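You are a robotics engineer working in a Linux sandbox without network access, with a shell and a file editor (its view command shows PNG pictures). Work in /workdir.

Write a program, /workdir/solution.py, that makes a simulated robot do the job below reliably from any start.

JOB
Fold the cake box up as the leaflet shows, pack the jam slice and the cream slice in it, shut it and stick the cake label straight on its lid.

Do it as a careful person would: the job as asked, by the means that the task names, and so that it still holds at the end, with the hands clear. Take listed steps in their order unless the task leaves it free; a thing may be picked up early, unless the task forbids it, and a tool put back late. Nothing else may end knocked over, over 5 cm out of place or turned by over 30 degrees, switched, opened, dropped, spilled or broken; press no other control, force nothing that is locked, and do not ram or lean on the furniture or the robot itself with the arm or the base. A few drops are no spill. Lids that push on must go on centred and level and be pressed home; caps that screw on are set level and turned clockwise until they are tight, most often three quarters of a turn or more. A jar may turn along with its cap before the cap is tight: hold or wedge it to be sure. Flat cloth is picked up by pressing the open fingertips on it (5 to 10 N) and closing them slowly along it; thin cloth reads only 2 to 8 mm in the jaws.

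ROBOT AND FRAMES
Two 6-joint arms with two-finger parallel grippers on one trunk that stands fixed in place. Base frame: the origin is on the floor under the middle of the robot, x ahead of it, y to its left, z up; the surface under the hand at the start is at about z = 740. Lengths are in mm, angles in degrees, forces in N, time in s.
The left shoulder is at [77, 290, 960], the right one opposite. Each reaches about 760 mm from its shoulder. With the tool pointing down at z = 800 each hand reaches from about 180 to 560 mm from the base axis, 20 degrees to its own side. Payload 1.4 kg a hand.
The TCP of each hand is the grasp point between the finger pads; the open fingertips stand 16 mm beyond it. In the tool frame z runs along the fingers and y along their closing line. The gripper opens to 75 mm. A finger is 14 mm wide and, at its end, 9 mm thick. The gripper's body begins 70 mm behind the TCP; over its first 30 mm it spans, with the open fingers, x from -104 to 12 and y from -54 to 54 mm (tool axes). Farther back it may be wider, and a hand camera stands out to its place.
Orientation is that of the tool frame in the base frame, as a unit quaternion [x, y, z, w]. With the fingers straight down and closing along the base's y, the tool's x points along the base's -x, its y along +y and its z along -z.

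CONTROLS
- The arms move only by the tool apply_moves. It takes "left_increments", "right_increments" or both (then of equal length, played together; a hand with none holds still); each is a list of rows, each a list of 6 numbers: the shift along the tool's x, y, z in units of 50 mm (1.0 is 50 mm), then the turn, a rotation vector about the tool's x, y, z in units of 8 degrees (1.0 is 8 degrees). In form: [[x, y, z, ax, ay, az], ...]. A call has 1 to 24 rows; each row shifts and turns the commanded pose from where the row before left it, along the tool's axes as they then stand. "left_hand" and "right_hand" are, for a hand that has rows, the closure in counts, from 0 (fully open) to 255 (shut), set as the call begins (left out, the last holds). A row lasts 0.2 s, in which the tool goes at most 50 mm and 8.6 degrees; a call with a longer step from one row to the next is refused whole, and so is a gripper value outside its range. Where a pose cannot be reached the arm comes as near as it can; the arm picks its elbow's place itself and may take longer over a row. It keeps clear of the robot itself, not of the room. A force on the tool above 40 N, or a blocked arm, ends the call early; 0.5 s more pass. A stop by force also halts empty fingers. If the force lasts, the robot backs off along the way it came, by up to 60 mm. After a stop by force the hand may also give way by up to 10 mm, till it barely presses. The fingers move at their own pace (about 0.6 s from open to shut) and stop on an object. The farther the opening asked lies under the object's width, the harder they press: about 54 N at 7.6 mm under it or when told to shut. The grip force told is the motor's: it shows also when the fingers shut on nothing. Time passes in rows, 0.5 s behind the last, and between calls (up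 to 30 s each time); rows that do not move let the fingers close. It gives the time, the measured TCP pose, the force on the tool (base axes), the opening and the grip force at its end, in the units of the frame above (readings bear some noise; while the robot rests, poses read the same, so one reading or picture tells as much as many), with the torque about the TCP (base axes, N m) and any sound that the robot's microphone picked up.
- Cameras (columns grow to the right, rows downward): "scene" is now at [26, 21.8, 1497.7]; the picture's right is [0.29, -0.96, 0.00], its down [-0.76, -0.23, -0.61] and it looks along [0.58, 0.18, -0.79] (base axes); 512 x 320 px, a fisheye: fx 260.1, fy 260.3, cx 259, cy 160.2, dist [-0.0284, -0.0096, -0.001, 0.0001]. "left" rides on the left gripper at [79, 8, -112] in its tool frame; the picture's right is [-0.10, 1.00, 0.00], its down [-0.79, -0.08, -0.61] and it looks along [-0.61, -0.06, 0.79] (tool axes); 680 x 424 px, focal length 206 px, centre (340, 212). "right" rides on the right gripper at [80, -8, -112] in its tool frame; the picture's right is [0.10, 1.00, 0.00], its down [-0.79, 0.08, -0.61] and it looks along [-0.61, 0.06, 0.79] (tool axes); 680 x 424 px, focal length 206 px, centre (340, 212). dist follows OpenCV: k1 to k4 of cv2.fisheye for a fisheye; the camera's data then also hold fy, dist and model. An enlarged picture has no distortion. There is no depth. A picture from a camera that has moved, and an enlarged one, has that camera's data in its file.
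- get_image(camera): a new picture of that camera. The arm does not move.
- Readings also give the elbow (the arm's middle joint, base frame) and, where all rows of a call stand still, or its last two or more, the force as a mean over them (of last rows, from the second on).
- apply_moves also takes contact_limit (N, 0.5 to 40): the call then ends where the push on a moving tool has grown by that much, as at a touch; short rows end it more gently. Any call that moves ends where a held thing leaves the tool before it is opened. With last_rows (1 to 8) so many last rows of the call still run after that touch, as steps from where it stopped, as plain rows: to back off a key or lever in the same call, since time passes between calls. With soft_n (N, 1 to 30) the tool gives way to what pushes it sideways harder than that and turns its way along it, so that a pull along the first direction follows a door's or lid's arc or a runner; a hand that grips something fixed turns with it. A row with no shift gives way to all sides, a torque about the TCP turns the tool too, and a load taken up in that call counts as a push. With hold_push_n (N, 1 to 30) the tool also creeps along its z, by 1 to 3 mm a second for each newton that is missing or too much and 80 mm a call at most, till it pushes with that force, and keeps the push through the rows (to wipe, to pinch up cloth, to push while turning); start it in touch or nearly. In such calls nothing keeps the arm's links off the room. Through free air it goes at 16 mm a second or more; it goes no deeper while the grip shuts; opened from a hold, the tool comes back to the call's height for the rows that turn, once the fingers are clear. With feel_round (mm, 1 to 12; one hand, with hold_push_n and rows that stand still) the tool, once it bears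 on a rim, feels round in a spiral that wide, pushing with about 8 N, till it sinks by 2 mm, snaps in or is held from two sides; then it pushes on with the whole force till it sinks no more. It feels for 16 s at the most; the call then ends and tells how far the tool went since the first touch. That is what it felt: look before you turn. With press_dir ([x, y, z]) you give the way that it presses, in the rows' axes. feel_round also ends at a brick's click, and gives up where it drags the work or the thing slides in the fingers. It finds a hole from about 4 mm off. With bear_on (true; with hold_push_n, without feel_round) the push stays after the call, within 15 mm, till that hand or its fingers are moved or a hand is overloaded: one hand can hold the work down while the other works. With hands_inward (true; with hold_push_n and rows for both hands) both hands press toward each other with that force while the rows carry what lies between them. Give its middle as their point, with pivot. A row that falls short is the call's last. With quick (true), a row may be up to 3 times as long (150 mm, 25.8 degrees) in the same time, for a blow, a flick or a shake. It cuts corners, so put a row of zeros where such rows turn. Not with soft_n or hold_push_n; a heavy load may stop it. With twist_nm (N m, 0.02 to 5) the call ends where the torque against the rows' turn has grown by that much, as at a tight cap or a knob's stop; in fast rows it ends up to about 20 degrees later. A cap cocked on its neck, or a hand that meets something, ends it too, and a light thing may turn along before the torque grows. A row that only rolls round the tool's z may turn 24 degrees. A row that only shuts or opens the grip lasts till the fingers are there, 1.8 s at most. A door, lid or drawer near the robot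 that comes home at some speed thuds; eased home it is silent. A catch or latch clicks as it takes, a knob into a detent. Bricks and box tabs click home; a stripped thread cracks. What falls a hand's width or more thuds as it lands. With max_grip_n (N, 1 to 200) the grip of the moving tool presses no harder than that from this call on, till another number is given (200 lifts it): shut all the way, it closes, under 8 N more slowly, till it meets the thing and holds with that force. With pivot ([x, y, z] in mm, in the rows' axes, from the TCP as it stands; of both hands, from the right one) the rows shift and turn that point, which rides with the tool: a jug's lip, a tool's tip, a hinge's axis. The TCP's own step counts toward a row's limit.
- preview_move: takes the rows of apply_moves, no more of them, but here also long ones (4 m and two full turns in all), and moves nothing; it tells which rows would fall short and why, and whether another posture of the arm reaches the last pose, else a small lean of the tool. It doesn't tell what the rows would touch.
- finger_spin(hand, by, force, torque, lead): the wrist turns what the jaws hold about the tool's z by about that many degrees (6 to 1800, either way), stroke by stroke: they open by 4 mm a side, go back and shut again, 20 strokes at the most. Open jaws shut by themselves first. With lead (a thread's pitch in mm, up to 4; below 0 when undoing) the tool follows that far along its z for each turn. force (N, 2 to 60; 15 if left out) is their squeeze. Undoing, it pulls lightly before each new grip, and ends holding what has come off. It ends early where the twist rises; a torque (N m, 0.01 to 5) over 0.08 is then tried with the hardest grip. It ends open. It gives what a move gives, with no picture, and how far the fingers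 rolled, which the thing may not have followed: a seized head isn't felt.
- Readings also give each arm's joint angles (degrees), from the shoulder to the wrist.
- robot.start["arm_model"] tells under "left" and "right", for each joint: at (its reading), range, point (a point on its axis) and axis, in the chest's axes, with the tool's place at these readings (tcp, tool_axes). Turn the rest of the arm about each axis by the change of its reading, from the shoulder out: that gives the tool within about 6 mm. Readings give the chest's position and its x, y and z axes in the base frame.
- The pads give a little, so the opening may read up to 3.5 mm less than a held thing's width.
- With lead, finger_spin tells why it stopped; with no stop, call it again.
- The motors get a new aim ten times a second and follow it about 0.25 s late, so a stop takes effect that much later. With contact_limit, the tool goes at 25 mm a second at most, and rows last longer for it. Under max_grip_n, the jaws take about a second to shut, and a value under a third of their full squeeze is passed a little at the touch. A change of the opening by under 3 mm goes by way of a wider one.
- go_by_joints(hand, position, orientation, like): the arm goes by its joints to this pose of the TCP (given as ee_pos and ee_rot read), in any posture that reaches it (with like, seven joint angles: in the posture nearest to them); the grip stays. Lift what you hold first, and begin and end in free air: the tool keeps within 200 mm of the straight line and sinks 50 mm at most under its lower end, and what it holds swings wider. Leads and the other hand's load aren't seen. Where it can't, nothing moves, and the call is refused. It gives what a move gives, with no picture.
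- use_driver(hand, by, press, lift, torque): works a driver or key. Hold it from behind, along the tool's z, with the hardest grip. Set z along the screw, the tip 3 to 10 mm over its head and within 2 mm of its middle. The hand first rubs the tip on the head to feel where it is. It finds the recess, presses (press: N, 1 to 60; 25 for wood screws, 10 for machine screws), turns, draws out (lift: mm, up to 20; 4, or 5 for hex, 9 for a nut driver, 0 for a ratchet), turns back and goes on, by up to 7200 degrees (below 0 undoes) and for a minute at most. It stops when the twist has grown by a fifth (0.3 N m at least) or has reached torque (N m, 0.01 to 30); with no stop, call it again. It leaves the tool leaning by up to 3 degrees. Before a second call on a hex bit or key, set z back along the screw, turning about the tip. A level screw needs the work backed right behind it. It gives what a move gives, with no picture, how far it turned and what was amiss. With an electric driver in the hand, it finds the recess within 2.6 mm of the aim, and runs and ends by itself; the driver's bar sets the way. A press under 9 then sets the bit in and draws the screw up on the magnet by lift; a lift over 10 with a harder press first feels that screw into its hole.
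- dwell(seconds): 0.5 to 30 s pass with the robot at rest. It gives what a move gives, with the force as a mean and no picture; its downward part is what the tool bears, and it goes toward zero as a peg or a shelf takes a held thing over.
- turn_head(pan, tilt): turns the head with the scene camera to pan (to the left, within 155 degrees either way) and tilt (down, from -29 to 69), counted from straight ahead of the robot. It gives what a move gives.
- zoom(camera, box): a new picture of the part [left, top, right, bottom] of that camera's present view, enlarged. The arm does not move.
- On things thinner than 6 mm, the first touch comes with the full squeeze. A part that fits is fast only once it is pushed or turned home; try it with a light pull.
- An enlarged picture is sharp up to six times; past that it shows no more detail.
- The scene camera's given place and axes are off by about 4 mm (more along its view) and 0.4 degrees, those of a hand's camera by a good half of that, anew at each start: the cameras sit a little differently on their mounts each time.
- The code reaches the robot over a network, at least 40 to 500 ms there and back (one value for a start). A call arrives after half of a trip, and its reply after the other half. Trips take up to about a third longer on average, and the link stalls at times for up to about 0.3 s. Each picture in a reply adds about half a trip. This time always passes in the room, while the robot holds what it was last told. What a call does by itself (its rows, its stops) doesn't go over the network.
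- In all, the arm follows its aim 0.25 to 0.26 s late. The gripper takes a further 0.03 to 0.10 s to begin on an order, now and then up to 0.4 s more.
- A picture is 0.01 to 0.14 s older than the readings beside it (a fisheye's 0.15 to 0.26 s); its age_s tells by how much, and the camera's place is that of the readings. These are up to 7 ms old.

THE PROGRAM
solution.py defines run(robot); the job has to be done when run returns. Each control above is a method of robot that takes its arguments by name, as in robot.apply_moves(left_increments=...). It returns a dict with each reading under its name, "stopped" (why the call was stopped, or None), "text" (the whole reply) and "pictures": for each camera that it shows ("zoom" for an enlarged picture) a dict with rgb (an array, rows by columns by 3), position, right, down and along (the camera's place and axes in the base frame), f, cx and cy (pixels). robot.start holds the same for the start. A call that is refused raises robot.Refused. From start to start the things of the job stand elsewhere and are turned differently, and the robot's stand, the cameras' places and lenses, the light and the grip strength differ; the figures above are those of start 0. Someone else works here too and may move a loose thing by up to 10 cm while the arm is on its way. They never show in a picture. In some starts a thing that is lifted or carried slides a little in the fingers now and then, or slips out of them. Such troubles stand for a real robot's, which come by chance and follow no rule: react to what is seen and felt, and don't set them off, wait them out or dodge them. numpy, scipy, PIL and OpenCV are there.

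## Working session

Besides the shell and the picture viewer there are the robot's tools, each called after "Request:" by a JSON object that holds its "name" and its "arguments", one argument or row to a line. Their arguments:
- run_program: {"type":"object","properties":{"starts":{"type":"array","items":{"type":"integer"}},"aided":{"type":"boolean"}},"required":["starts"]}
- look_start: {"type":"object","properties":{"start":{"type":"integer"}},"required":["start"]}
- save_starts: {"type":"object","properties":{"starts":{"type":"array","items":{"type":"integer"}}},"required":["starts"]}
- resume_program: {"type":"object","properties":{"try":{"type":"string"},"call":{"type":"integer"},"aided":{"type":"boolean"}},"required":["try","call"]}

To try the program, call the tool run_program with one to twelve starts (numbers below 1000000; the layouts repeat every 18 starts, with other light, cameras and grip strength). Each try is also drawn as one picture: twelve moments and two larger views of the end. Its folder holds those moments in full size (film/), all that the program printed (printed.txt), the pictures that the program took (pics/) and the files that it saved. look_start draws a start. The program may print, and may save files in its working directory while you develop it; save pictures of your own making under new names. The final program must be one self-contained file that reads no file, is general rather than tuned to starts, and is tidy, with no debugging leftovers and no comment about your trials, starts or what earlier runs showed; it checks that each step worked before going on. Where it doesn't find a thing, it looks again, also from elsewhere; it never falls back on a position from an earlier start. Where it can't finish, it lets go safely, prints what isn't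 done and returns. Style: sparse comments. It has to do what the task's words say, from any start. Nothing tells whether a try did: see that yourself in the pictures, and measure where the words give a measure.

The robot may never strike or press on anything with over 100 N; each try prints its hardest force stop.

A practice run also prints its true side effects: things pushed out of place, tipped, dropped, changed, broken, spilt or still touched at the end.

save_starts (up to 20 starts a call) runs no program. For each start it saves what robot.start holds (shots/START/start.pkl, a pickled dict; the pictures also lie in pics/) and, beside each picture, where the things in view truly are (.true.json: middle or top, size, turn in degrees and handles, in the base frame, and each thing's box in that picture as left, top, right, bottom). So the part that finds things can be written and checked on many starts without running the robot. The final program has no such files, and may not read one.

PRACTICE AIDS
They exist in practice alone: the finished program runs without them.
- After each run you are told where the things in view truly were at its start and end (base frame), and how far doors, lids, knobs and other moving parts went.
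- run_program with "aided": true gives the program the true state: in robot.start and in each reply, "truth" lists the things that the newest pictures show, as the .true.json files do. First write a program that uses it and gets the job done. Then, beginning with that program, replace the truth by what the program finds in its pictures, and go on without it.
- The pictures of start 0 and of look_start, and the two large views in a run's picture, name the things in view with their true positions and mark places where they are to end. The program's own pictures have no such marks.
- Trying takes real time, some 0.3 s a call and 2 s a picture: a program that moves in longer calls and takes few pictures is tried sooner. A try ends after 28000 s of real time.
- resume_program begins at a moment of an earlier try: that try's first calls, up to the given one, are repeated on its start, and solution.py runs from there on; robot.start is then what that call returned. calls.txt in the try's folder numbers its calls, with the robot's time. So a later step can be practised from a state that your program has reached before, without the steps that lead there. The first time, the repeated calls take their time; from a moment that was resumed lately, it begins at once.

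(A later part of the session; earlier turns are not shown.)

```bash
cd /workdir; ls; wc -l dev/f0.py dev/f1.py dev/f2.py dev/f3.py dev/dbg.py; cat lg.sh
```

```text
__pycache__
b.sh
dev
lg.sh
mk.sh
mont.py
pics
res.sh
runs
shots
solution.py
start0
v.sh
x.sh
  166 dev/f0.py
  318 dev/f1.py
  342 dev/f2.py
   47 dev/f3.py
   49 dev/dbg.py
  922 total
#!/bin/bash
# lg.sh RUN 'regex' [starts...]
r=$1; p=$2; shift; shift
for d in $( [ $# = 0 ] && ls -d runs/${r}_start* || for s in "$@"; do echo runs/${r}_start$s; done); do echo "== ${d#*_}"; grep -E "$p" $d/log.txt | cut -c1-${W:-125} | sed 's/  */ /g; s/\[ /[/g; s/\.0 / /g'; done
```

```bash
cd /workdir; cat dev/f2.py
```

```text
'# ---- creasing the blank'
def release(b,h):
    """Lets go of what the hand holds or pins down, by the way noted for it."""
    before,gap,after=b.exits.pop(h)
    if before: b.go(h,*before); b.grip(h,gap)
    b.go(h,25,*after)
def pin(b,h,P,R,N,side,up=80):
    """Holds the card down at P with the force N."""
    spot=(0,8*side,16); b.go(h,tip(P+Z*70,R,spot),35,tip(P+Z*6,R,spot),gap=0); b.settle(h); unmoved(b); peek(b,h)
    b.exits[h]=((),0,[tip(P,R,spot,-Z*3),tip(P+Z*8,R,spot),45,tip(P+Z*up,R,spot)]); b.go(h,15,tip(P,R,spot,-Z*4),tip(P,R,spot,-Z*N))
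def against(b,h,*way,share=.6,turn=8.5):
    """One hand works while the other, which pins the card, pushes back."""
    p,R,F,spot=b.aim[OTHER[h]]
    b.path(**{h:way,OTHER[h]:[(p,R,Z*F[2]-w[2]*(share,share,0),spot) for w in way if not np.isscalar(w)]},turn=turn)
def arc(hinge,out,camera,spot=-8):
    """Way points round a hinge: angle, radius, height, the tool's lean, and forces inward, down and onward."""
    R=frame(-Z,camera); spot=(0,spot*np.sign(R[:,1]@out),16)
    def point(a,r,up=0,lean=-3,inward=0,down=0,onward=0):
        d=out*cosd(a)+Z*sind(a)
        return tip(hinge+d*r+Z*up,rot(cross(Z,out),lean)@R,spot,-d*inward-Z*down+(Z*cosd(a)-out*sind(a))*onward)
    return point
def lift(b,h,f,L,*then,push=7):
    """Raises a flat panel of length L by pushing on its edge."""
    b.go(h,f(0,L+8,65),35,f(0,L+8,5),gap=0); b.settle(h,2); peek(b,h); edge=f(0,L,0,-3,push+1,4)
    against(b,h,8,f(0,L+8,0,-3,0,5),f(0,L,0,-3,3,5),edge,edge,5,f(6,L,0,-3,push),f(12,L,0,-1,push),8,f(20,L,0,7,push),f(30,L,0,18,push),*[f(*p) for p in then],turn=6)
def side_flap(b,h,v):
    """Creases the inner wall on this hand's side; it then stands upright and serves as a handle."""
    W,U,Vv=look(b,*HANDS); k=np.sign(Vv[0]); U,Vv=U*k,Vv*k; s=SIDE[h]; g=OTHER[h]; end='r' if s*k>0 else 'l'; R=frame(-Z,-Vv); L=55.3
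    touch(b,end+'ow',end+'wt',end+'iw'); tell(b,end+'ow',end+'wt',end+'iw')
    b.move(**{h:tip(W(k*s*215,k*v,110),R),g:tip(W(k*s*20,k*v,110),rot(Vv,-s*30)@R)})
    pin(b,g,W(k*s*98,k*v,1.5),rot(Vv,-s*48)@R,11,s); b.expect(**{end+'wt':(70,30),end+'iw':(4,8)})
    shut_jaws,wide,half=(arc(W(k*s*138,k*v,0),s*U,-Vv,spot) for spot in(-8,29,24)); a=41; lift(b,h,shut_jaws,L,(a,L,0,30,4.5))
    for _ in range(3):
        short=TABLE+34-b.at(h)[2]
        if short<1.2: break
        a+=1.6*short; against(b,h,8,shut_jaws(a,L,0,34,4))
    st(b,'lift',h); against(b,h,15,shut_jaws(27,L+13,0,18))
    '# the inner finger keeps the outer wall down, so that the right crease takes the bend'
    b.go(h,25,wide(0,L+10,22,6),wide(0,L+10,5,2.5),gap=58); b.settle(h); st(b,'rest',h)
    meet=((0,L+8,0,2.2,0,4),(0,L,0,2.2,2,4),(0,L,0,2.2,6,3),(0,L,0,2.2,6,3)); rise=((18,L,0,20,4.5),(24,54,0,32,3.5),(30,52,0,44,2.5),(37,46,0,53,1.5))
    against(b,h,8,*[wide(*p) for p in meet],5,wide(6,L,0,4,6),wide(12,L,0,11,5),8,*[wide(*p) for p in rise],turn=6)
    b.go(h,8,half(42,32,0,55,1.5,0,1),half(44,18,0,55,2,0,2),gap=48); st(b,44,h)
    over=((62,19,0,55,-1,0,2.5),(85,22,0,55,-1.5,0,2.5),(104,25,0,55,-1.5,0,3),(120,26,0,55,-1.5,0,3),(129,26,0,57,-1,0,3)); b.go(h,8,*[half(*p) for p in over])
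    b.go(h,15,shut_jaws(132,36,0,56,0,0,3),gap=0); b.go(h,8,shut_jaws(144,31,0,48,0,0,4),shut_jaws(155,26,0,42,0,0,6)); st(b,155,h)
    b.go(h,15,*[shut_jaws(*p) for p in((140,28,0,42),(110,32,0,38),(70,45,0,30))],30,shut_jaws(65,90,0,20)); touch(b,**{end+'wt':78,end+'iw':4}); release(b,g); st(b,'flap',h)
    confirm(b,*HANDS,**{end+'wt':48})
def lid_wing(b,h):
    W,U,Vv=look(b,*HANDS); s=SIDE[h]; g=OTHER[h]; hinge=h[0]+'lw'; R=rot(Vv,-s*35)@rot(U,12)@frame(-Z,-Vv); f=arc(W(s*77.3,148,0),s*U,-Vv); r=34
    touch(b,hinge); tell(b,hinge,'l')
    b.move(**{h:f(0,52,70),g:tip(W(-s*5,123,80),R)}); pin(b,g,W(s*4,123,1.5),R,12,s); b.expect(**{hinge:(90,35)})
    rise=((45,44,0,26,5,0,.5),(58,44,0,35,4,0,1),(70,42,0,35,3,0,1.5),(85,38,0,35,2,0,2),(100,r,0,33,1,0,2)); lift(b,h,f,44.1,*rise,push=6); st(b,95,h)
    b.go(h,8,f(120,r,0,30,0,0,2),f(145,r,0,33,0,0,3),f(163,r,2,33,0,4)); st(b,173,h); force=4
    for _ in range(3):
        high=b.at(h)[2]-TABLE-5.6
        if high<1: break
        force+=1.5+.3*high; b.go(h,8,f(167,r,2,33,0,force),hold=1); st(b,round(force),h)
    b.go(h,15,f(130,r,0,30),f(85,r+3,0,20),30,f(75,75,0,10)); touch(b,**{hinge:90}); release(b,g); st(b,'wing',h)
    confirm(b,*HANDS,**{hinge:74})
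def start_front(b):
    """Raises the front wall a little; it is creased hard once the back wall is done."""
    W,U,Vv=look(b,*HANDS); f=arc(W(-22,-46,0),-Vv,-U); R=rot(U,-35)@frame(-Z,-U); touch(b,'fw'); tell(b,'fw','lfe','rfe')
    b.move(left=tip(W(-22,40,100),R),right=f(0,60,90)); pin(b,'left',W(-22,22,1.5),R,16,1); b.expect(fw=(40,18),lfe=(-10,10),rfe=(-10,10))
    lift(b,'right',f,52,(45,52,0,28,6,0,1),(58,52,0,40,4,0,2),(70,48,0,42,3,0,3),(78,45,0,42,1,0,4)); st(b,75,'right')
    b.go('right',15,f(50,50,0,42),f(30,64,0,35),30,f(50,100,0,10)); touch(b,fw=42); release(b,'left'); st(b,'front','right'); confirm(b,*HANDS,fw=22)
def tuck_flap(b):
    W,U,Vv=look(b,*HANDS); f=arc(W(-22,187.6,0),Vv,-U); R=frame(-Z,-U); touch(b,'tf'); tell(b,'bw','l','tf')
    b.move(left=f(0,55,65),right=tip(W(-22,-10,85),rot(U,20)@R)); pin(b,'right',W(-22,138,1.5),rot(U,35)@R,16,-1); b.expect(tf=(50,22))
    rise=((45,46,0,26,6,0,1),(58,46,0,35,4,0,2),(70,44,0,35,3,0,3),(85,40,0,35,2,0,4),(100,36,0,33,1,0,5),(112,35,0,30,0,0,6)); lift(b,'left',f,46.4,*rise); st(b,110,'left')
    b.go('left',12,f(80,38,0,25),f(45,44,0,25),25,f(40,80,5,25)); release(b,'right'); touch(b,tf=58); confirm(b,*HANDS,tf=28)
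def back_wall(b):
    """Leads the lid by its tuck flap so that the back wall creases hard and the lid stays bent back."""
    W,U,Vv=look(b,*HANDS); h='left'; R=frame(-Z,-U); start=np.cumsum([b.A[n] for n in('bw','l','tf')]); e=slant(Vv); tell(b,'fw','bw','l','tf','rbe')
    def f(wall,lid,flap,push=0,onward=0,r=22):
        P=W(-22,46,.7)+52*e(wall)+89.6*e(lid)+r*e(flap)
        return tip(P,rot(U,flap-90)@rot(Vv,-15)@R,F=-push*e(lid)+onward*e(lid+90))
    def lead(*way):
        against(b,h,18,*[f(*p) for p in way],share=.5,turn=7); touch(b,'tf','l',bw=min(way[-1][0],162),l=way[-1][1]-way[-1][0],tf=way[-1][2]-way[-1][1]); st(b,way[-1],h)
    b.move(left=f(*start,r=85),right=tip(W(-22,-10,105),rot(U,20)@R)); pin(b,'right',W(-26,-16,1.5),rot(U,33)@R,18,-1); touch(b,'tf','l')
    b.go(h,f(*start,r=62),gap=24); b.settle(h); peek(b,h); b.go(h,15,f(*start)); b.grip(h,0,35); st(b,'grip',h)
    b.expect(bw=(72,20),l=(-58,15),tf=(46,8),lbe=(-22,12),rbe=(-22,12))
    if start[0]<30:
        lead((15,22,60,-2,1),(35,47,72,-2,1),(58,70,88,-2,1),(78,88,96,-1,1)); lead((65,65,82,-1,0),(45,35,55,0,-1),(35,12,36,2,-1)); lead((48,2,36,5))
    lead((65,0,45,6),(90,8,55,7,-1),(112,22,66,8,-1)); lead((135,40,74,9,-1),(155,50,78,11,-1)); lead(*[(165,56,76,14,0)]*3)
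    lead((155,50,80,7),(135,40,84,4),(112,22,92,2),(95,0,100,2)); lead((92,20,100),(90,45,100,0,1))
    b.grip(h,30); b.go(h,f(90,40,95,r=65)); touch(b,bw=76,l=-58,tf=50,lbe=-22,rbe=-22); release(b,'right'); st(b,'back',h); confirm(b,*HANDS,bw=60)
def front_wall(b):
    W,U,Vv=look(b,*HANDS); a=max(b.A['fw'],25); h='right'; f=arc(W(-32,-46,0),-Vv,-U); R=rot(U,-9)@frame(-Z,-U); touch(b,'fw'); tell(b,'fw','lfe','rfe','bw','l')
    over=[tip(W(-62,v,z),rot(Vv,-12)@R) for v,z in((120,170),(40,165))]; b.path(left=[*over,tip(W(-32,14,105),R)],right=[f(a-12,75,10,48)])
    pin(b,'left',W(-32,24,1.5),R,16,1,105); b.exits['left'][2].extend(over[::-1]); b.expect(fw=(85,15),lfe=(-32,8),rfe=(-32,8))
    b.go(h,15,f(a-12,52,0,48),8,f(a,44,0,48,0,0,1),f(max(a,65),41,0,48,0,0,3),f(95,40,0,48,0,0,5),f(120,40,0,48,0,0,6)); st(b,120,h)
    b.go(h,8,f(145,40,0,46,0,0,7),f(170,40,6,44,0,8),f(170,40,6,44,0,14),hold=2); st(b,168,h)
    b.go(h,15,f(160,40,6,44,0,5),f(130,40,0,46),f(85,42,0,46),30,f(75,80,0,40)); touch(b,fw=88,lfe=-36,rfe=-36); release(b,'left'); st(b,'front',h); confirm(b,*HANDS,fw=76)
'# ---- moving the blank about'
def handle_at(b,end):
    """Where along the box open jaws come down round the upright inner wall."""
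    top=b.A[end+'wt']
    return np.clip(137.9+4.7*cosd(top)+38*cosd(top+b.A[end+'iw']),130,165)
def track(b,start,goal,A):
    """Places and axes of the box on its way, kept between the robot and the leaflet."""
    P=np.vstack(corners(A)); way=[]
    for t in np.linspace(0,1,9):
        O=start[0]+(goal[0]-start[0])*t; B=rot(Z,start[1]+(goal[1]-start[1])*t); x=P@B[0]
        if 0<t<1: O[0]=max(min(O[0],b.table['foot']-x.max()),180-x.min())
        way.append((O,B))
    return way
def slide_box(b,h,s,goal):
    """Slides the box to a place and turn, by the inner wall at its right (s = 1) or left end."""
    look(b,*HANDS); way=track(b,(b.O,goal[1]+turned(heading(b.B)-goal[1])),goal,b.A); u=handle_at(b,'r' if s>0 else 'l'); touch(b,'riw','liw'); tell(b)
    def f(O,B,up=0,u=141):
        toward=np.sign((shoulder(h)-O-B[:,0]*s*141)@B[:,0])
        for lean in range(0,22,3):
            Q=B@rot(Y,toward*lean)@rot(X,18*(b.A['bw']>30)); w=tip(O+B@V(s*u,0,2)+Q@Z*(26+up),Q@frame(-Z,-s*SIDE[h]*Y))
            if slack(h,*w[:2])>8: break
        return w
    b.go(h,f(*way[0],50,u),f(*way[0],32,u),gap=45); b.settle(h); unmoved(b); peek(b,h); b.go(h,15,f(*way[0],0,u)); b.grip(h,0,20); b.O,b.B=way[-1]; touch(b,*PANELS)
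    b.go(h,35,*[f(*w) for w in way[1:]],turn=7,hold=1); b.grip(h,45); touch(b); b.go(h,f(*way[-1],55)); st(b,'carried',h); look(b,*HANDS)
    if norm(b.O-goal[0])>28 or abs(turned(heading(b.B)-goal[1]))>12: raise Upset('the box did not follow the hand')
def feeder_points(b):
    P,yaw=b.things[LABEL]
    return P+V(*[(u,v,0) for u in np.linspace(-60,60,5) for v in np.linspace(-35,108,5)])@rot(Z,yaw).T
def first_hand(b):
    """The hand with more room at its side flap."""
    O,B=b.O,b.B; feeder=(feeder_points(b)-O)@B
    if B[0,1]<0 or((feeder[:,0]<335)&(abs(feeder[:,1]-15)<130)).any(): return 'left'
    room={h:slack(h,*tip(O+B@V(s*175,-18,30),B@rot(Y,s*52)@frame(-Z,-Y))[:2]) for h,s in SIDE.items()}
    return 'right' if room['left']<min(3,room['right']) else 'left'
def stages(b):
    """Where the blank lies for the flaps, for the walls and for the rest."""
    feeder=feeder_points(b); edge=b.table['edge']
    def place(x,y,yaw,near,far,right,depth):
        x=min(x,b.table['foot']-depth); close=feeder[(feeder[:,0]>x-near)&(feeder[:,0]<x+far),1]
        return V(x,max([y,*close+right]),TABLE),yaw
    return [place(max(315,edge+14),-10,-90,110,140,325,238),place(max(355,edge+70),-70,0,130,90,260,160),place(max(360,edge+70),-10,-90,130,240,280,180)]
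def free_room(b,stops,hands):
    """The table's points in steps of 5 mm, and how far each is from where the blank and the left hand will be."""
    def block(u0,u1,v0,v1): return V((u0,v0,0),(u1,v0,0),(u1,v1,0),(u0,v1,0))
    k=np.sign(b.B[0,1]); flaps=((b.O,b.B*(k,k,1)),(stops[-3][0],rot(Z,-90))); taken=[stops[-2][0]+block(-60,60,187,285)]
    taken+=[O+block(-290,0,-50,100)@B.T for h,(O,B) in zip(hands,flaps) if h=='left']
    for start,goal in zip([(b.O,heading(b.B))]+stops,stops): taken+=[O+P@B.T for O,B in track(b,start,goal,{}) for P in corners({})]
    free=np.ones((200,200),np.uint8)
    for P in taken: cv2.fillConvexPoly(free,np.round((P[:,:2]+(0,300))/5).astype(np.int32),0)
    return *np.meshgrid(np.arange(0,1000.,5),np.arange(-300,700.,5)),cv2.distanceTransform(free,cv2.DIST_L2,5)*5
'# ---- the slices'
def slice_grip(turn,lean): return rot(Z,turn)@rot(Y,-lean)@DOWN
def in_reach(P,R):
    P=V(*P[:2],TABLE+7)
    return all(slack('left',*tip(P+Z*z,R)[:2])>6 for z in(0,55)) and not on_deck(*tip(P,R)[:2])
def grasps(P,yaw,leans,skews=(0,)):
    """The turns and leans with which the left hand can take a slice, the best first."""
    turns=[t for skew in skews for t in sorted(turned(yaw+skew+k) for k in(0,180)) if abs(t+25)<120]
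    return [(turn,lean) for lean in leans for turn in turns if in_reach(P,slice_grip(turn,lean))]
def check_grip(b,name):
    if not 32<b.gap('left')<50: del b.exits['left']; raise Upset(f'the {name} is not in the fingers')
def take_slice(b,name,choices):
    if not choices: raise Upset(f'the {name} is out of reach')
    h='left'; R=slice_grip(*choices[0]); P=V(*b.things[name][0][:2],TABLE+7); touch(b,'base','low','lwt','liw'); note('  take',name,P,choices[0])
    b.go(h,tip(P+Z*90,R),tip(P+Z*45,R),gap=68); b.settle(h); P=close_look(b,h,name)-Z*20; b.go(h,15,tip(P,R)); b.grip(h,0,8)
    b.exits[h]=((25,tip(P+Z*90,R),tip(P+Z*8,R),tip(P,R)),68,[tip(P+Z*90,R)]); b.go(h,35,tip(P+Z*55,R)); note('  gap',b.gap(h)); check_grip(b,name)
    return choices[0]
def make_room(b,name,x,y,room,least=55):
    """Sets the slice down elsewhere if it is in the blank's way, or lies badly for packing."""
    P,yaw=locate(b,name); other=b.things[SLICES[name==SLICES[0]]][0]
    if room.flat[np.hypot(x-P[0],y-P[1]).argmin()]>least and grasps(P,yaw,(20,)): return
    barred=(x<max(b.table['edge']+55,310))|(x>540)|(y<100)|(y>min(b.table['wall']-100,470))|(np.hypot(x-other[0],y-other[1])<105)
    k=(np.minimum(room,75)-.05*np.hypot(x-400,y-330)-1e3*barred).argmax(); Q=V(x.flat[k],y.flat[k],TABLE+7)
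    turn,lean=take_slice(b,name,grasps(P,yaw,(0,15,25,35,45))+grasps(P,yaw,(15,25,35,45),(15,-15,30,-30,40,-40)))
    turn=max((0,-25,25,-50,-75,-100),key=lambda t:in_reach(Q,slice_grip(t,lean))); R=slice_grip(turn,lean); note('  to',Q,turn,'room',room.flat[k])
    b.go('left',35,tip(Q+Z*55,R)); check_grip(b,name); b.exits['left']=((35,tip(Q+Z*8,R),tip(Q,R),tip(Q,R)),68,[48,tip(Q+Z*90,R)]); release(b,'left'); b.things[name]=(Q+Z*20,turn)
    if norm((locate(b,name)[0]-Q)[:2])>35: raise Upset(f'the {name} is not where it was put')
def bring_over(b,h,way):
    """Carries what the hand holds over the box; again if the box is moved meanwhile."""
    start=b.aim[h]
    for _ in range(3):
        W,U,Vv=look(b); b.go(h,35,*way(W,Vv))
        if not moved(b): return W
        b.go(h,35,*way(W,Vv)[::-1],start)
    raise Upset('the box does not stay in place')
def in_box(b,name):
    at=(locate(b,name)[0]-b.O)@b.B; note('  in box',at)
    return abs(at[0])<68 and abs(at[1])<28
def pack(b,name,u):
    h='left'; b.stow(h); look(b,'right')
    if in_box(b,name): return
    lean=take_slice(b,name,grasps(*b.things[name],(20,28,12),(0,10,-10,25,-25)))[1]; touch(b); p,R=b.aim[h][:2]; b.go(h,35,(p+Z*30,R))
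    def way(W,Vv): return [tip(W(*P),slice_grip(heading(b.B)+90,lean)) for P in((-190,-8,95),(u,2,88),(u,2,66))]
    Q=bring_over(b,h,way)(u,2,8.5); R=slice_grip(heading(b.B)+90,lean); check_grip(b,name); b.settle(h,2); peek(b,h)
    b.go(h,15,tip(Q+Z*6,R)); b.settle(h); b.exits[h]=((8,tip(Q,R),tip(Q,R)),50,[tip(Q+Z*90,R)]); note('  down',b.gap(h)); release(b,h); peek(b,h); b.things[name]=(Q+Z*20,heading(b.B)+90)
    if not in_box(b,name): raise Upset(f'the {name} is not in the box')
'# ---- setting up the tray'
def hold_front(b,h,u,lean=39,down=9,angle=88,x=None):
    """Takes the front wall and presses the box down by it; with x, draws the box there first."""
    if h in b.exits: return
    W,U,Vv=look(b,*HANDS); start=min(b.A['fw'],90); s=SIDE[h]; touch(b,'fw'); tell(b,'fw','bw')
    def f(a,back=0,down=0):
        R=rot(U,90-a)@rot(Vv,s*lean)@frame(-Z,s*U)
        return tip(b.O+b.B@V(s*u,-46-28*cosd(a),28*sind(a))-R[:,2]*back+Z*back*.3,R,F=-Z*down)
    b.go(h,f(start,65),f(start,32),gap=30); b.settle(h); unmoved(b); peek(b,h); b.go(h,15,f(start)); b.grip(h,0,30)
    if x: b.O=V(x,*b.O[1:]); start=angle; touch(b,*PANELS); b.go(h,20,f(start)); b.settle(h,2); touch(b,'fw')
    b.exits[h]=([f(87)],24,[f(86,35),f(86,70)]); b.expect(fw=(87,2.5)); b.go(h,10,f(start,0,4),f(angle,0,down),turn=4); touch(b,fw=angle-2); st(b,'held',h)
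def finger_depth(R,n,height):
    """How far the shut fingers stand out from their tip's middle along n, up to this height above it."""
    P=V(*[(x,y*(8+.3*d),-d) for d in range(0,50,3) for x in(7.5,-7.5-.84*d) for y in(1,-1)])@R.T
    return (P[P[:,2]<height]@n).max()
def ear(b,h,wall):
    """Sweeps the ear of the front ('f') or back ('b') wall round into the box."""
    hold_front(b,OTHER[h],47 if h=='right' else 44); W,U,Vv=look(b,h); s=SIDE[h]; t=1 if wall=='b' else -1; hinge=h[0]+wall+'e'; a=min(b.A[hinge],-10); upright=b.A[wall+'w']; Q=rot(U,t*(upright-90))
    touch(b,**{wall+'w':upright,hinge:a}); tell(b,wall+'w',hinge,h[0]+'lw','l')
    def f(a,roll,near,out,z,r,force=0,up=0):
        d,n=(Q@(s*U*cosd(x)-t*Vv*sind(x)) for x in(a,a+90)); R=expm(cross(Z,s*U*out-Vv*near))@frame(-Z,s*U*sind(roll)-Vv*cosd(roll))
        P=W(s*83.3,t*46,.7)+d*r+Q@Z*z-n*(.8+finger_depth(R,n,43-z))-R[:,2]*up
        return tip(P,R,F=n*force+Z*(20<a<130 and force>0))
    if wall=='f':
        first=(a-18,55,5,7,24,28); half=((a+5,55,7,10,24,28,.5),(0,55,14,20,24,28,1),(30,50,18,21,24,28,1.5),(60,35,20,14,24,28,1.5),(90,15,19,5,24,28,1.7))
        rest=((120,12,15,3,25,28,1.7),(148,14,8,2,27,28,2),(175,16,3,1,27,28,2.5)); off=((150,14,8,2,27,28),(115,12,15,3,25,28),(80,15,19,5,24,28),(62,20,19,7,26,28))
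    else:
        z=20 if upright>82 else 13; first=(a-13,112,-10,33,25,35); half=((a+5,104,-8,30,25,33,.5),(10,80,0,22,26,30,1),(40,45,15,16,26,30,1.7),(68,10,27,14,25,32,2.2),(95,-15,33,14,24,33,2.5))
        rest=((122,-22,36,10,z+2,33,2.7),(148,-15,38,4,z,33,2.7),(174,0,38,0,z,32,2.7)); off=((150,-15,38,4,z,33),(115,-22,36,10,z+2,33),(80,-5,30,14,24,33),(62,10,27,14,26,32))
    b.go(h,f(*first,up=70),f(*first,up=32),gap=0); b.settle(h); peek(b,h); b.go(h,15,f(*first)); b.expect(**{hinge:(88,35)}); touch(b,wall+'w',hinge); st(b,'at',h)
    if wall=='b' and h=='right': b.expect(bw=(62,10),lbe=(-10,8))
    b.go(h,12,*[f(*p) for p in half]); st(b,90,h); b.go(h,10,*[f(*p) for p in rest],hold=1); st(b,170,h)
    b.go(h,15,*[f(*p) for p in off]); touch(b,wall+'w',hinge,**{hinge:88}); b.go(h,25,f(*off[-1],up=60)); peek(b,h); st(b,'ear',h); touch(b); confirm(b,h,**{hinge:68})
def hold_back(b,h):
    """Stands the back wall upright by the ear at the end that is still flat."""
    W,U,Vv=look(b,h); s=SIDE[h]; start,bent=b.A['bw'],b.A[h[0]+'be']; touch(b,bw=start,**{h[0]+'be':bent})
    def along(a): return s*U*cosd(a)-Vv*sind(a)
    def f(angle,bent=-10,up=0,down=0):
        R=rot(U,max(angle-90,(angle-90)*.4))@rot(cross(Z,along(-10)),24)@frame(-Z,along(-10))
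        return tip(W(s*83.3,46,.7)+rot(U,angle-90)@(along(bent)*27+Z*24)-R[:,2]*up,R,F=-Z*down)
    b.go(h,f(start,bent,70),f(start,bent,35),gap=36); b.settle(h); peek(b,h); b.go(h,15,f(start,bent)); touch(b,'bw',h[0]+'be'); b.go(h,f(start+3),gap=14); b.grip(h,0,45); st(b,'ear held',h)
    b.exits[h]=([f(85)],24,[f(85,up=35),f(85,up=70)]); b.expect(bw=(86,2.5)); touch(b,'bw',h[0]+'be',bw=86)
    b.go(h,6,f(82,down=5),f(97,down=9),turn=4,hold=2); st(b,'upright',h); b.go(h,6,f(86,down=4),turn=4,hold=1); st(b,'eased',h)
def start_side(b,h):
    """Pulls the outer wall off the table by the inner wall."""
    W,U,Vv=look(b,h); s=SIDE[h]
    def f(a,lean,up=0):
        Q=rot(Vv,-s*lean)
        return tip(W(s*(85.6+53*cosd(a)),-8,53*sind(a))+Q@Z*(24+up),Q@rot(U,15)@frame(-Z,-Vv))
    R=f(0,-6)[1]; P=W(s*handle_at(b,h[0]),-8,24); touch(b,*[h[0]+n for n in('ow','wt','iw')]); b.go(h,tip(P+Z*65,R),tip(P+Z*38,R),gap=42); b.settle(h); peek(b,h); b.go(h,15,tip(P,R)); b.grip(h,0,25)
    touch(b,*[h[0]+n for n in('fe','be','ow','wt','iw')]); b.go(h,12,f(0,0),f(20,5),f(40,10),f(58,12)); st(b,'pull',h); b.go(h,15,f(40,12),f(25,12)); b.grip(h,30); b.go(h,25,f(25,0,25))
def side_wall(b,h):
    """Raises the outer wall, rolls the inner wall over the ears and pinches its tab into the slot."""
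    g=OTHER[h]; hold_front(b,g,47 if h=='right' else 44); W,U,Vv=look(b,h); s=SIDE[h]; start=b.A[h[0]+'ow']; tell(b,'fw','bw',*[h[0]+n for n in('fe','be','ow','wt','iw')])
    def f(u,z,lean,gap,inward=0,down=0):
        return tip(W(s*u,-4,z),rot(Vv,s*lean)@rot(U,22)@frame(-Z,-Vv),(0,-s*gap/2,16),-s*U*inward-Z*down)
    def outside(a,push): return f(86.3+52.3*cosd(a),52.3*sind(a)-11,0,75,push,-1)
    def expect(**hinges): b.expect(**{h[0]+n:prior for n,prior in hinges.items()})
    if start<15: start_side(b,h); b.go(h,25,f(168,82,0,75))
    b.go(h,25,f(150,78,0,75),f(147,62,0,75),gap=75); peek(b,h); b.go(h,25,f(147,8,0,75)); st(b,'free',h); expect(ow=(88,3),wt=(90,5),iw=(80,8),fe=(89,2),be=(89,2))
    b.go(h,7,outside(22,0),outside(22,4),outside(40,4),outside(58,3),outside(75,2)); st(b,75,h); b.go(h,8,f(92,42,0,75,1),f(88,42,20,75),f(88,43,45,75)); st(b,'tilt',h)
    b.go(h,f(88,43,45,40),gap=40,hold=1); b.go(h,8,f(88,40,0,40,0,1),f(88,26,0,40,0,2),f(88,3,0,40,0,4),f(88,2,0,40,0,7),hold=1); st(b,'down',h)
    clicks=b.clicks; b.exits[h]=([f(86.5,3,0,6,0,1)],18,[20,f(92,40,0,18),40,f(92,90,0,18)])
    for gap in(28,18,11):
        b.go(h,4,f(87,3,0,gap,0,2),gap=gap,hold=2); st(b,gap,h)
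        if gap==18 and h=='right':
            touch(b,'fw','bw',**{'r'+n:88 for n in('ow','wt','iw')}); release(b,g); hold_back(b,g); touch(b,*[h[0]+n for n in('fe','be','ow','wt','iw')]); st(b,gap,h)
    for force in(5,8,3,6):
        if b.clicks>clicks: break
        b.go(h,5,f(87,13,0,11),gap=11); b.grip(h,0,force); st(b,'pinch',h)
        for down in(4+force,8+force):
            if b.clicks==clicks: b.go(h,4,f(86.5,3,0,6,0,down),hold=3); st(b,'slide',h)
        b.go(h,f(86.5,3,0,6,0,1))
    b.exits[h]=([b.aim[h]],*b.exits[h][1:]); touch(b,*[h[0]+n for n in('fe','be','ow','wt','iw')],**{h[0]+n:90 for n in('fe','be','ow','wt','iw')}); release(b,h); peek(b,h); st(b,'side',h)
    if h=='right': touch(b,'bw','lbe'); release(b,g)
    if b.clicks>clicks: expect(ow=(89.5,2),wt=(93,3),iw=(86,3))
    else: expect(ow=(75,15),iw=(70,15))
    touch(b); confirm(b,*[k for k in HANDS if k not in b.exits],**{h[0]+'ow':80,h[0]+'iw':70})
def wing_in(b,h):
    """Pushes the lid's wing back upright if it has been knocked outward."""
    hinge=h[0]+'lw'; b.expect(**{hinge:(90,12)}); W,U,Vv=look(b,h); s=SIDE[h]; e=slant(Vv); wall=b.A['bw']; lid=wall+b.A['l']; tell(b,hinge,'l','bw')
    def f(a,r):
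        P=W(s*(78+r*cosd(a)),46,0)+52*e(wall)+52*e(lid)+e(lid+90)*r*sind(a)
        return tip(P,rot(Vv,s*24)@rot(U,12)@frame(-Z,-Vv),(0,-8*s,16))
    if b.A[hinge]<85:
        touch(b,hinge); b.go(h,25,f(62,62),f(52,38),gap=0); b.settle(h); b.go(h,8,f(75,31),f(92,30),f(108,30),hold=1); st(b,'wing in',h)
        b.go(h,15,f(85,31),f(60,40),30,f(62,75)); st(b,'wing',h); confirm(b,h,**{hinge:76})
'# ---- the lid and its label'
def follow(b,h,bias,across,*way,gap=None):
    """Goes through the way points and makes up, across the given axis, for what the load holds the fingers back."""
    for p,R,F,spot in way:
        for _ in range(4):
            b.go(h,8,(p+bias,R,F,spot),turn=5,gap=gap); miss=p+R@V(*spot)-b.at(h); miss-=across*(miss@across); bias=np.clip(bias+.8*miss,-25,25)
            if norm(miss)<1.6: break
        st(b,np.round(b.B.T@bias)[1:],h)
    return bias
def shut_lid(b):
    """Bends the tuck flap in, wedges the lid's corner between the fingers and leads it down into the box."""
    look(b,*HANDS); h='left' if b.O[1]>15 else 'right'; s=SIDE[h]; hold_front(b,OTHER[h],42,42,4,90,max(350,b.table['edge']+60))
    W,U,Vv=look(b,h); e=slant(Vv); hinge=W(s*36,46,.7)+52*e(b.A['bw']); lid,flap=b.A['bw']+b.A['l'],b.A['tf']; tell(b,'fw','bw','l','tf','llw','rlw')
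    def tool(lean): return rot(U,lean)@rot(Vv,s*15)@frame(-Z,s*U)
    far=np.sign(tool(0)[:,1]@Vv)
    def edge(lid,flap,lean,force=0,shift=0): return tip(hinge+89.6*e(lid)+46.4*e(lid+flap)+shift,tool(lean),(7.5,-far*34,3),-force*e(lid))
    def push(lid,flap,lean,force):
        outer=8*(lid+flap<180+lean); P=hinge+89.6*e(lid)+(29+outer)*e(lid+flap)-.75*e(lid+flap+90)
        return tip(P,tool(lean),(7.5,-far*(22+outer),16),-force*e(lid))
    def wedge(lid,flap,lean,force,shift=0):
        behind=max(lid-90-lean,0); r=28*cosd(behind)/sind(behind+270+lean-lid-flap); P=hinge+89.6*e(lid)+1.4*e(lid+flap/2-90)+r*e(lid+flap)+Vv*shift
        return tip(P,tool(lean),(7.5,-far*14,16),e(lid+90)-force*e(lid))
    def press(lid,lean,gap,force,up=0): return tip(hinge+Vv*4+62*e(lid)-.75*e(lid+90)+Z*up,tool(lean),(7.5,far*gap/2,16),-Z*force)
    touch(b,'tf','l'); b.go(h,edge(lid,flap,28,0,Vv*20+Z*35),30,edge(lid,flap,28,0,Vv*20-Z*4),gap=44); bias=follow(b,h,np.zeros(3),U,edge(lid,flap,28,0,Vv*8)); peek(b,h)
    b.expect(l=(95,70),tf=(80,18),llw=(88,5),rlw=(88,5))
    bias=follow(b,h,bias,U,edge(lid+1,flap+7,28,1,-Z*3),edge((lid+55)/2,(flap+70)/2,28,1.5),edge(53,71,24,2.5),push(64,87,15,3),push(73,101,6,3.5),push(80,110,-2,4))
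    bias=follow(b,h,bias,U,wedge(85,112,-7,4.5),gap=28); touch(b,'fw',l=-3,tf=112); release(b,OTHER[h]); b.aside(OTHER[h]); touch(b,'tf','l','llw','rlw'); glance(b)
    down=((98,114,-8,4.5),(112,116,-3,4),(125,117,10,3,1),(137,118,22,2.5,2),(147,118,30,2,3),(156,114,30,2,4)); bias=follow(b,h,bias,U,*[wedge(*p) for p in down]); touch(b,'tf','l','llw','rlw',l=68,tf=105); glance(b)
    for lid,lean,gap,force in((160,20,36,2),(163,8,54,2),(172,-5,62,3),(180,-5,62,4)): bias=follow(b,h,bias,U,press(lid,lean,gap,force),gap=gap); touch(b,'tf','l',l=88,tf=90)
    p,*rest=press(180,-5,62,7); b.go(h,6,(p+bias,*rest),hold=2); st(b,'home',h)
    b.go(h,6,press(180,-5,62,0),press(180,-5,62,0,12),30,press(180,-5,62,0,70)); st(b,'shut',h)
    look(b,*HANDS); b.prior.update(l=(b.A['l'],10),tf=(b.A['tf'],10)); confirm(b,l=82)
def take_label(b,h):
    """Bows the label up between the fingers, so that they keep off its glue."""
    b.stow(h); look(b,OTHER[h]); P,yaw=locate(b,LABEL); along=rot(Z,yaw)[:,1]; R=frame(-Z,-along); P=P-along*26
    b.go(h,tip(P+Z*60,R),tip(P+Z*25,R),gap=62); b.settle(h,2); P=close_look(b,h,LABEL)-along*26; b.go(h,tip(P+Z*12,R),8,tip(P+Z*5,R)); b.settle(h,2)
    def depth(): return P[2]-b.at(h)[2]
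    for _ in range(5):
        if depth()<3.2: b.nudge(h,-Z*min(4-depth(),6),4)
    '# sinking while the jaws close makes the label bow upward'
    b.grip(h,50); b.exits[h]=((25,tip(P+Z*40,R),8,tip(P,R)),58,[tip(P+Z*60,R)])
    for k in range(4):
        b.nudge(h,-Z*3-along*(k>0),1.2,gap=44,hold=1); note('  sunk',round(depth(),1),b.gap(h))
        if b.gap(h)<45.5 and depth()>6.5: break
    b.grip(h,38.5,rows=2); b.go(h,8,tip(P+Z*8,R),20,tip(P+Z*40,R)); score=find(b.hand_view(h)[0],LABEL,P+along*26,25,yaw)[0]; note('  left behind',round(score,2))
    if score>.6: del b.exits[h]; raise Upset('the label has stayed on the feeder')
def on_lid(b,c):
    score,P,yaw=find(c,LABEL,b.O+b.B@V(22,0,54),40,heading(b.B),(210,130,145)); note('  label',round(score,2),(P-b.O)@b.B,round(yaw-heading(b.B),1))
    return (P,yaw) if score>.5 else None
def lay_label(b):
    h='right'; take_label(b,h); touch(b,'l'); W=bring_over(b,h,lambda W,Vv:[tip(W(22,-26,z),frame(-Z,-Vv)) for z in(115,80)])
    U,Vv=b.B.T[:2]; R=frame(-Z,-Vv); Q=W(22,-26,54.5); b.settle(h,2); peek(b,h); b.go(h,8,tip(Q,R),tip(Q,R,F=-Z*2)); del b.exits[h]; b.grip(h,48,rows=2); b.grip(h,58,rows=2)
    for _ in range(3):
        b.go(h,10,tip(Q+Z*30,R),hold=1)
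        if on_lid(b,b.hand_view(h)[0]): return
        '# it may cling to a finger: wipe its far end on to the lid'
        b.go(h,10,tip(Q+Z*2,R),*[tip(Q,rot(U,-lean)@R,(-7.5,0,16)) for lean in(10,32)],hold=2)
    raise Upset('the label is not on the lid')
def press_label(b):
    h='right'; look(b,*HANDS); found=on_lid(b,b.sight.c)
    if not found: raise Upset('the label is not on the lid')
    P,yaw=found; along=rot(Z,yaw)[:,1]; R=frame(-Z,-along); touch(b,'l'); b.go(h,tip(P+Z*50,R),gap=12)
    for v in(0,-24,24):
        Q=P+along*v; b.go(h,tip(Q+Z*12,R),hold=1); b.go(h,8,tip(Q,R),tip(Q,R,F=-Z*5),hold=2); b.go(h,15,tip(Q+Z*12,R))
    b.go(h,tip(Q+Z*70,R)); confirm(b,*HANDS,l=82); found=on_lid(b,b.sight.c)
    if not found: raise Upset('the label is not on the lid')
    if abs(found[1]-heading(b.B))>10: raise Undone('the label sits crooked')
```

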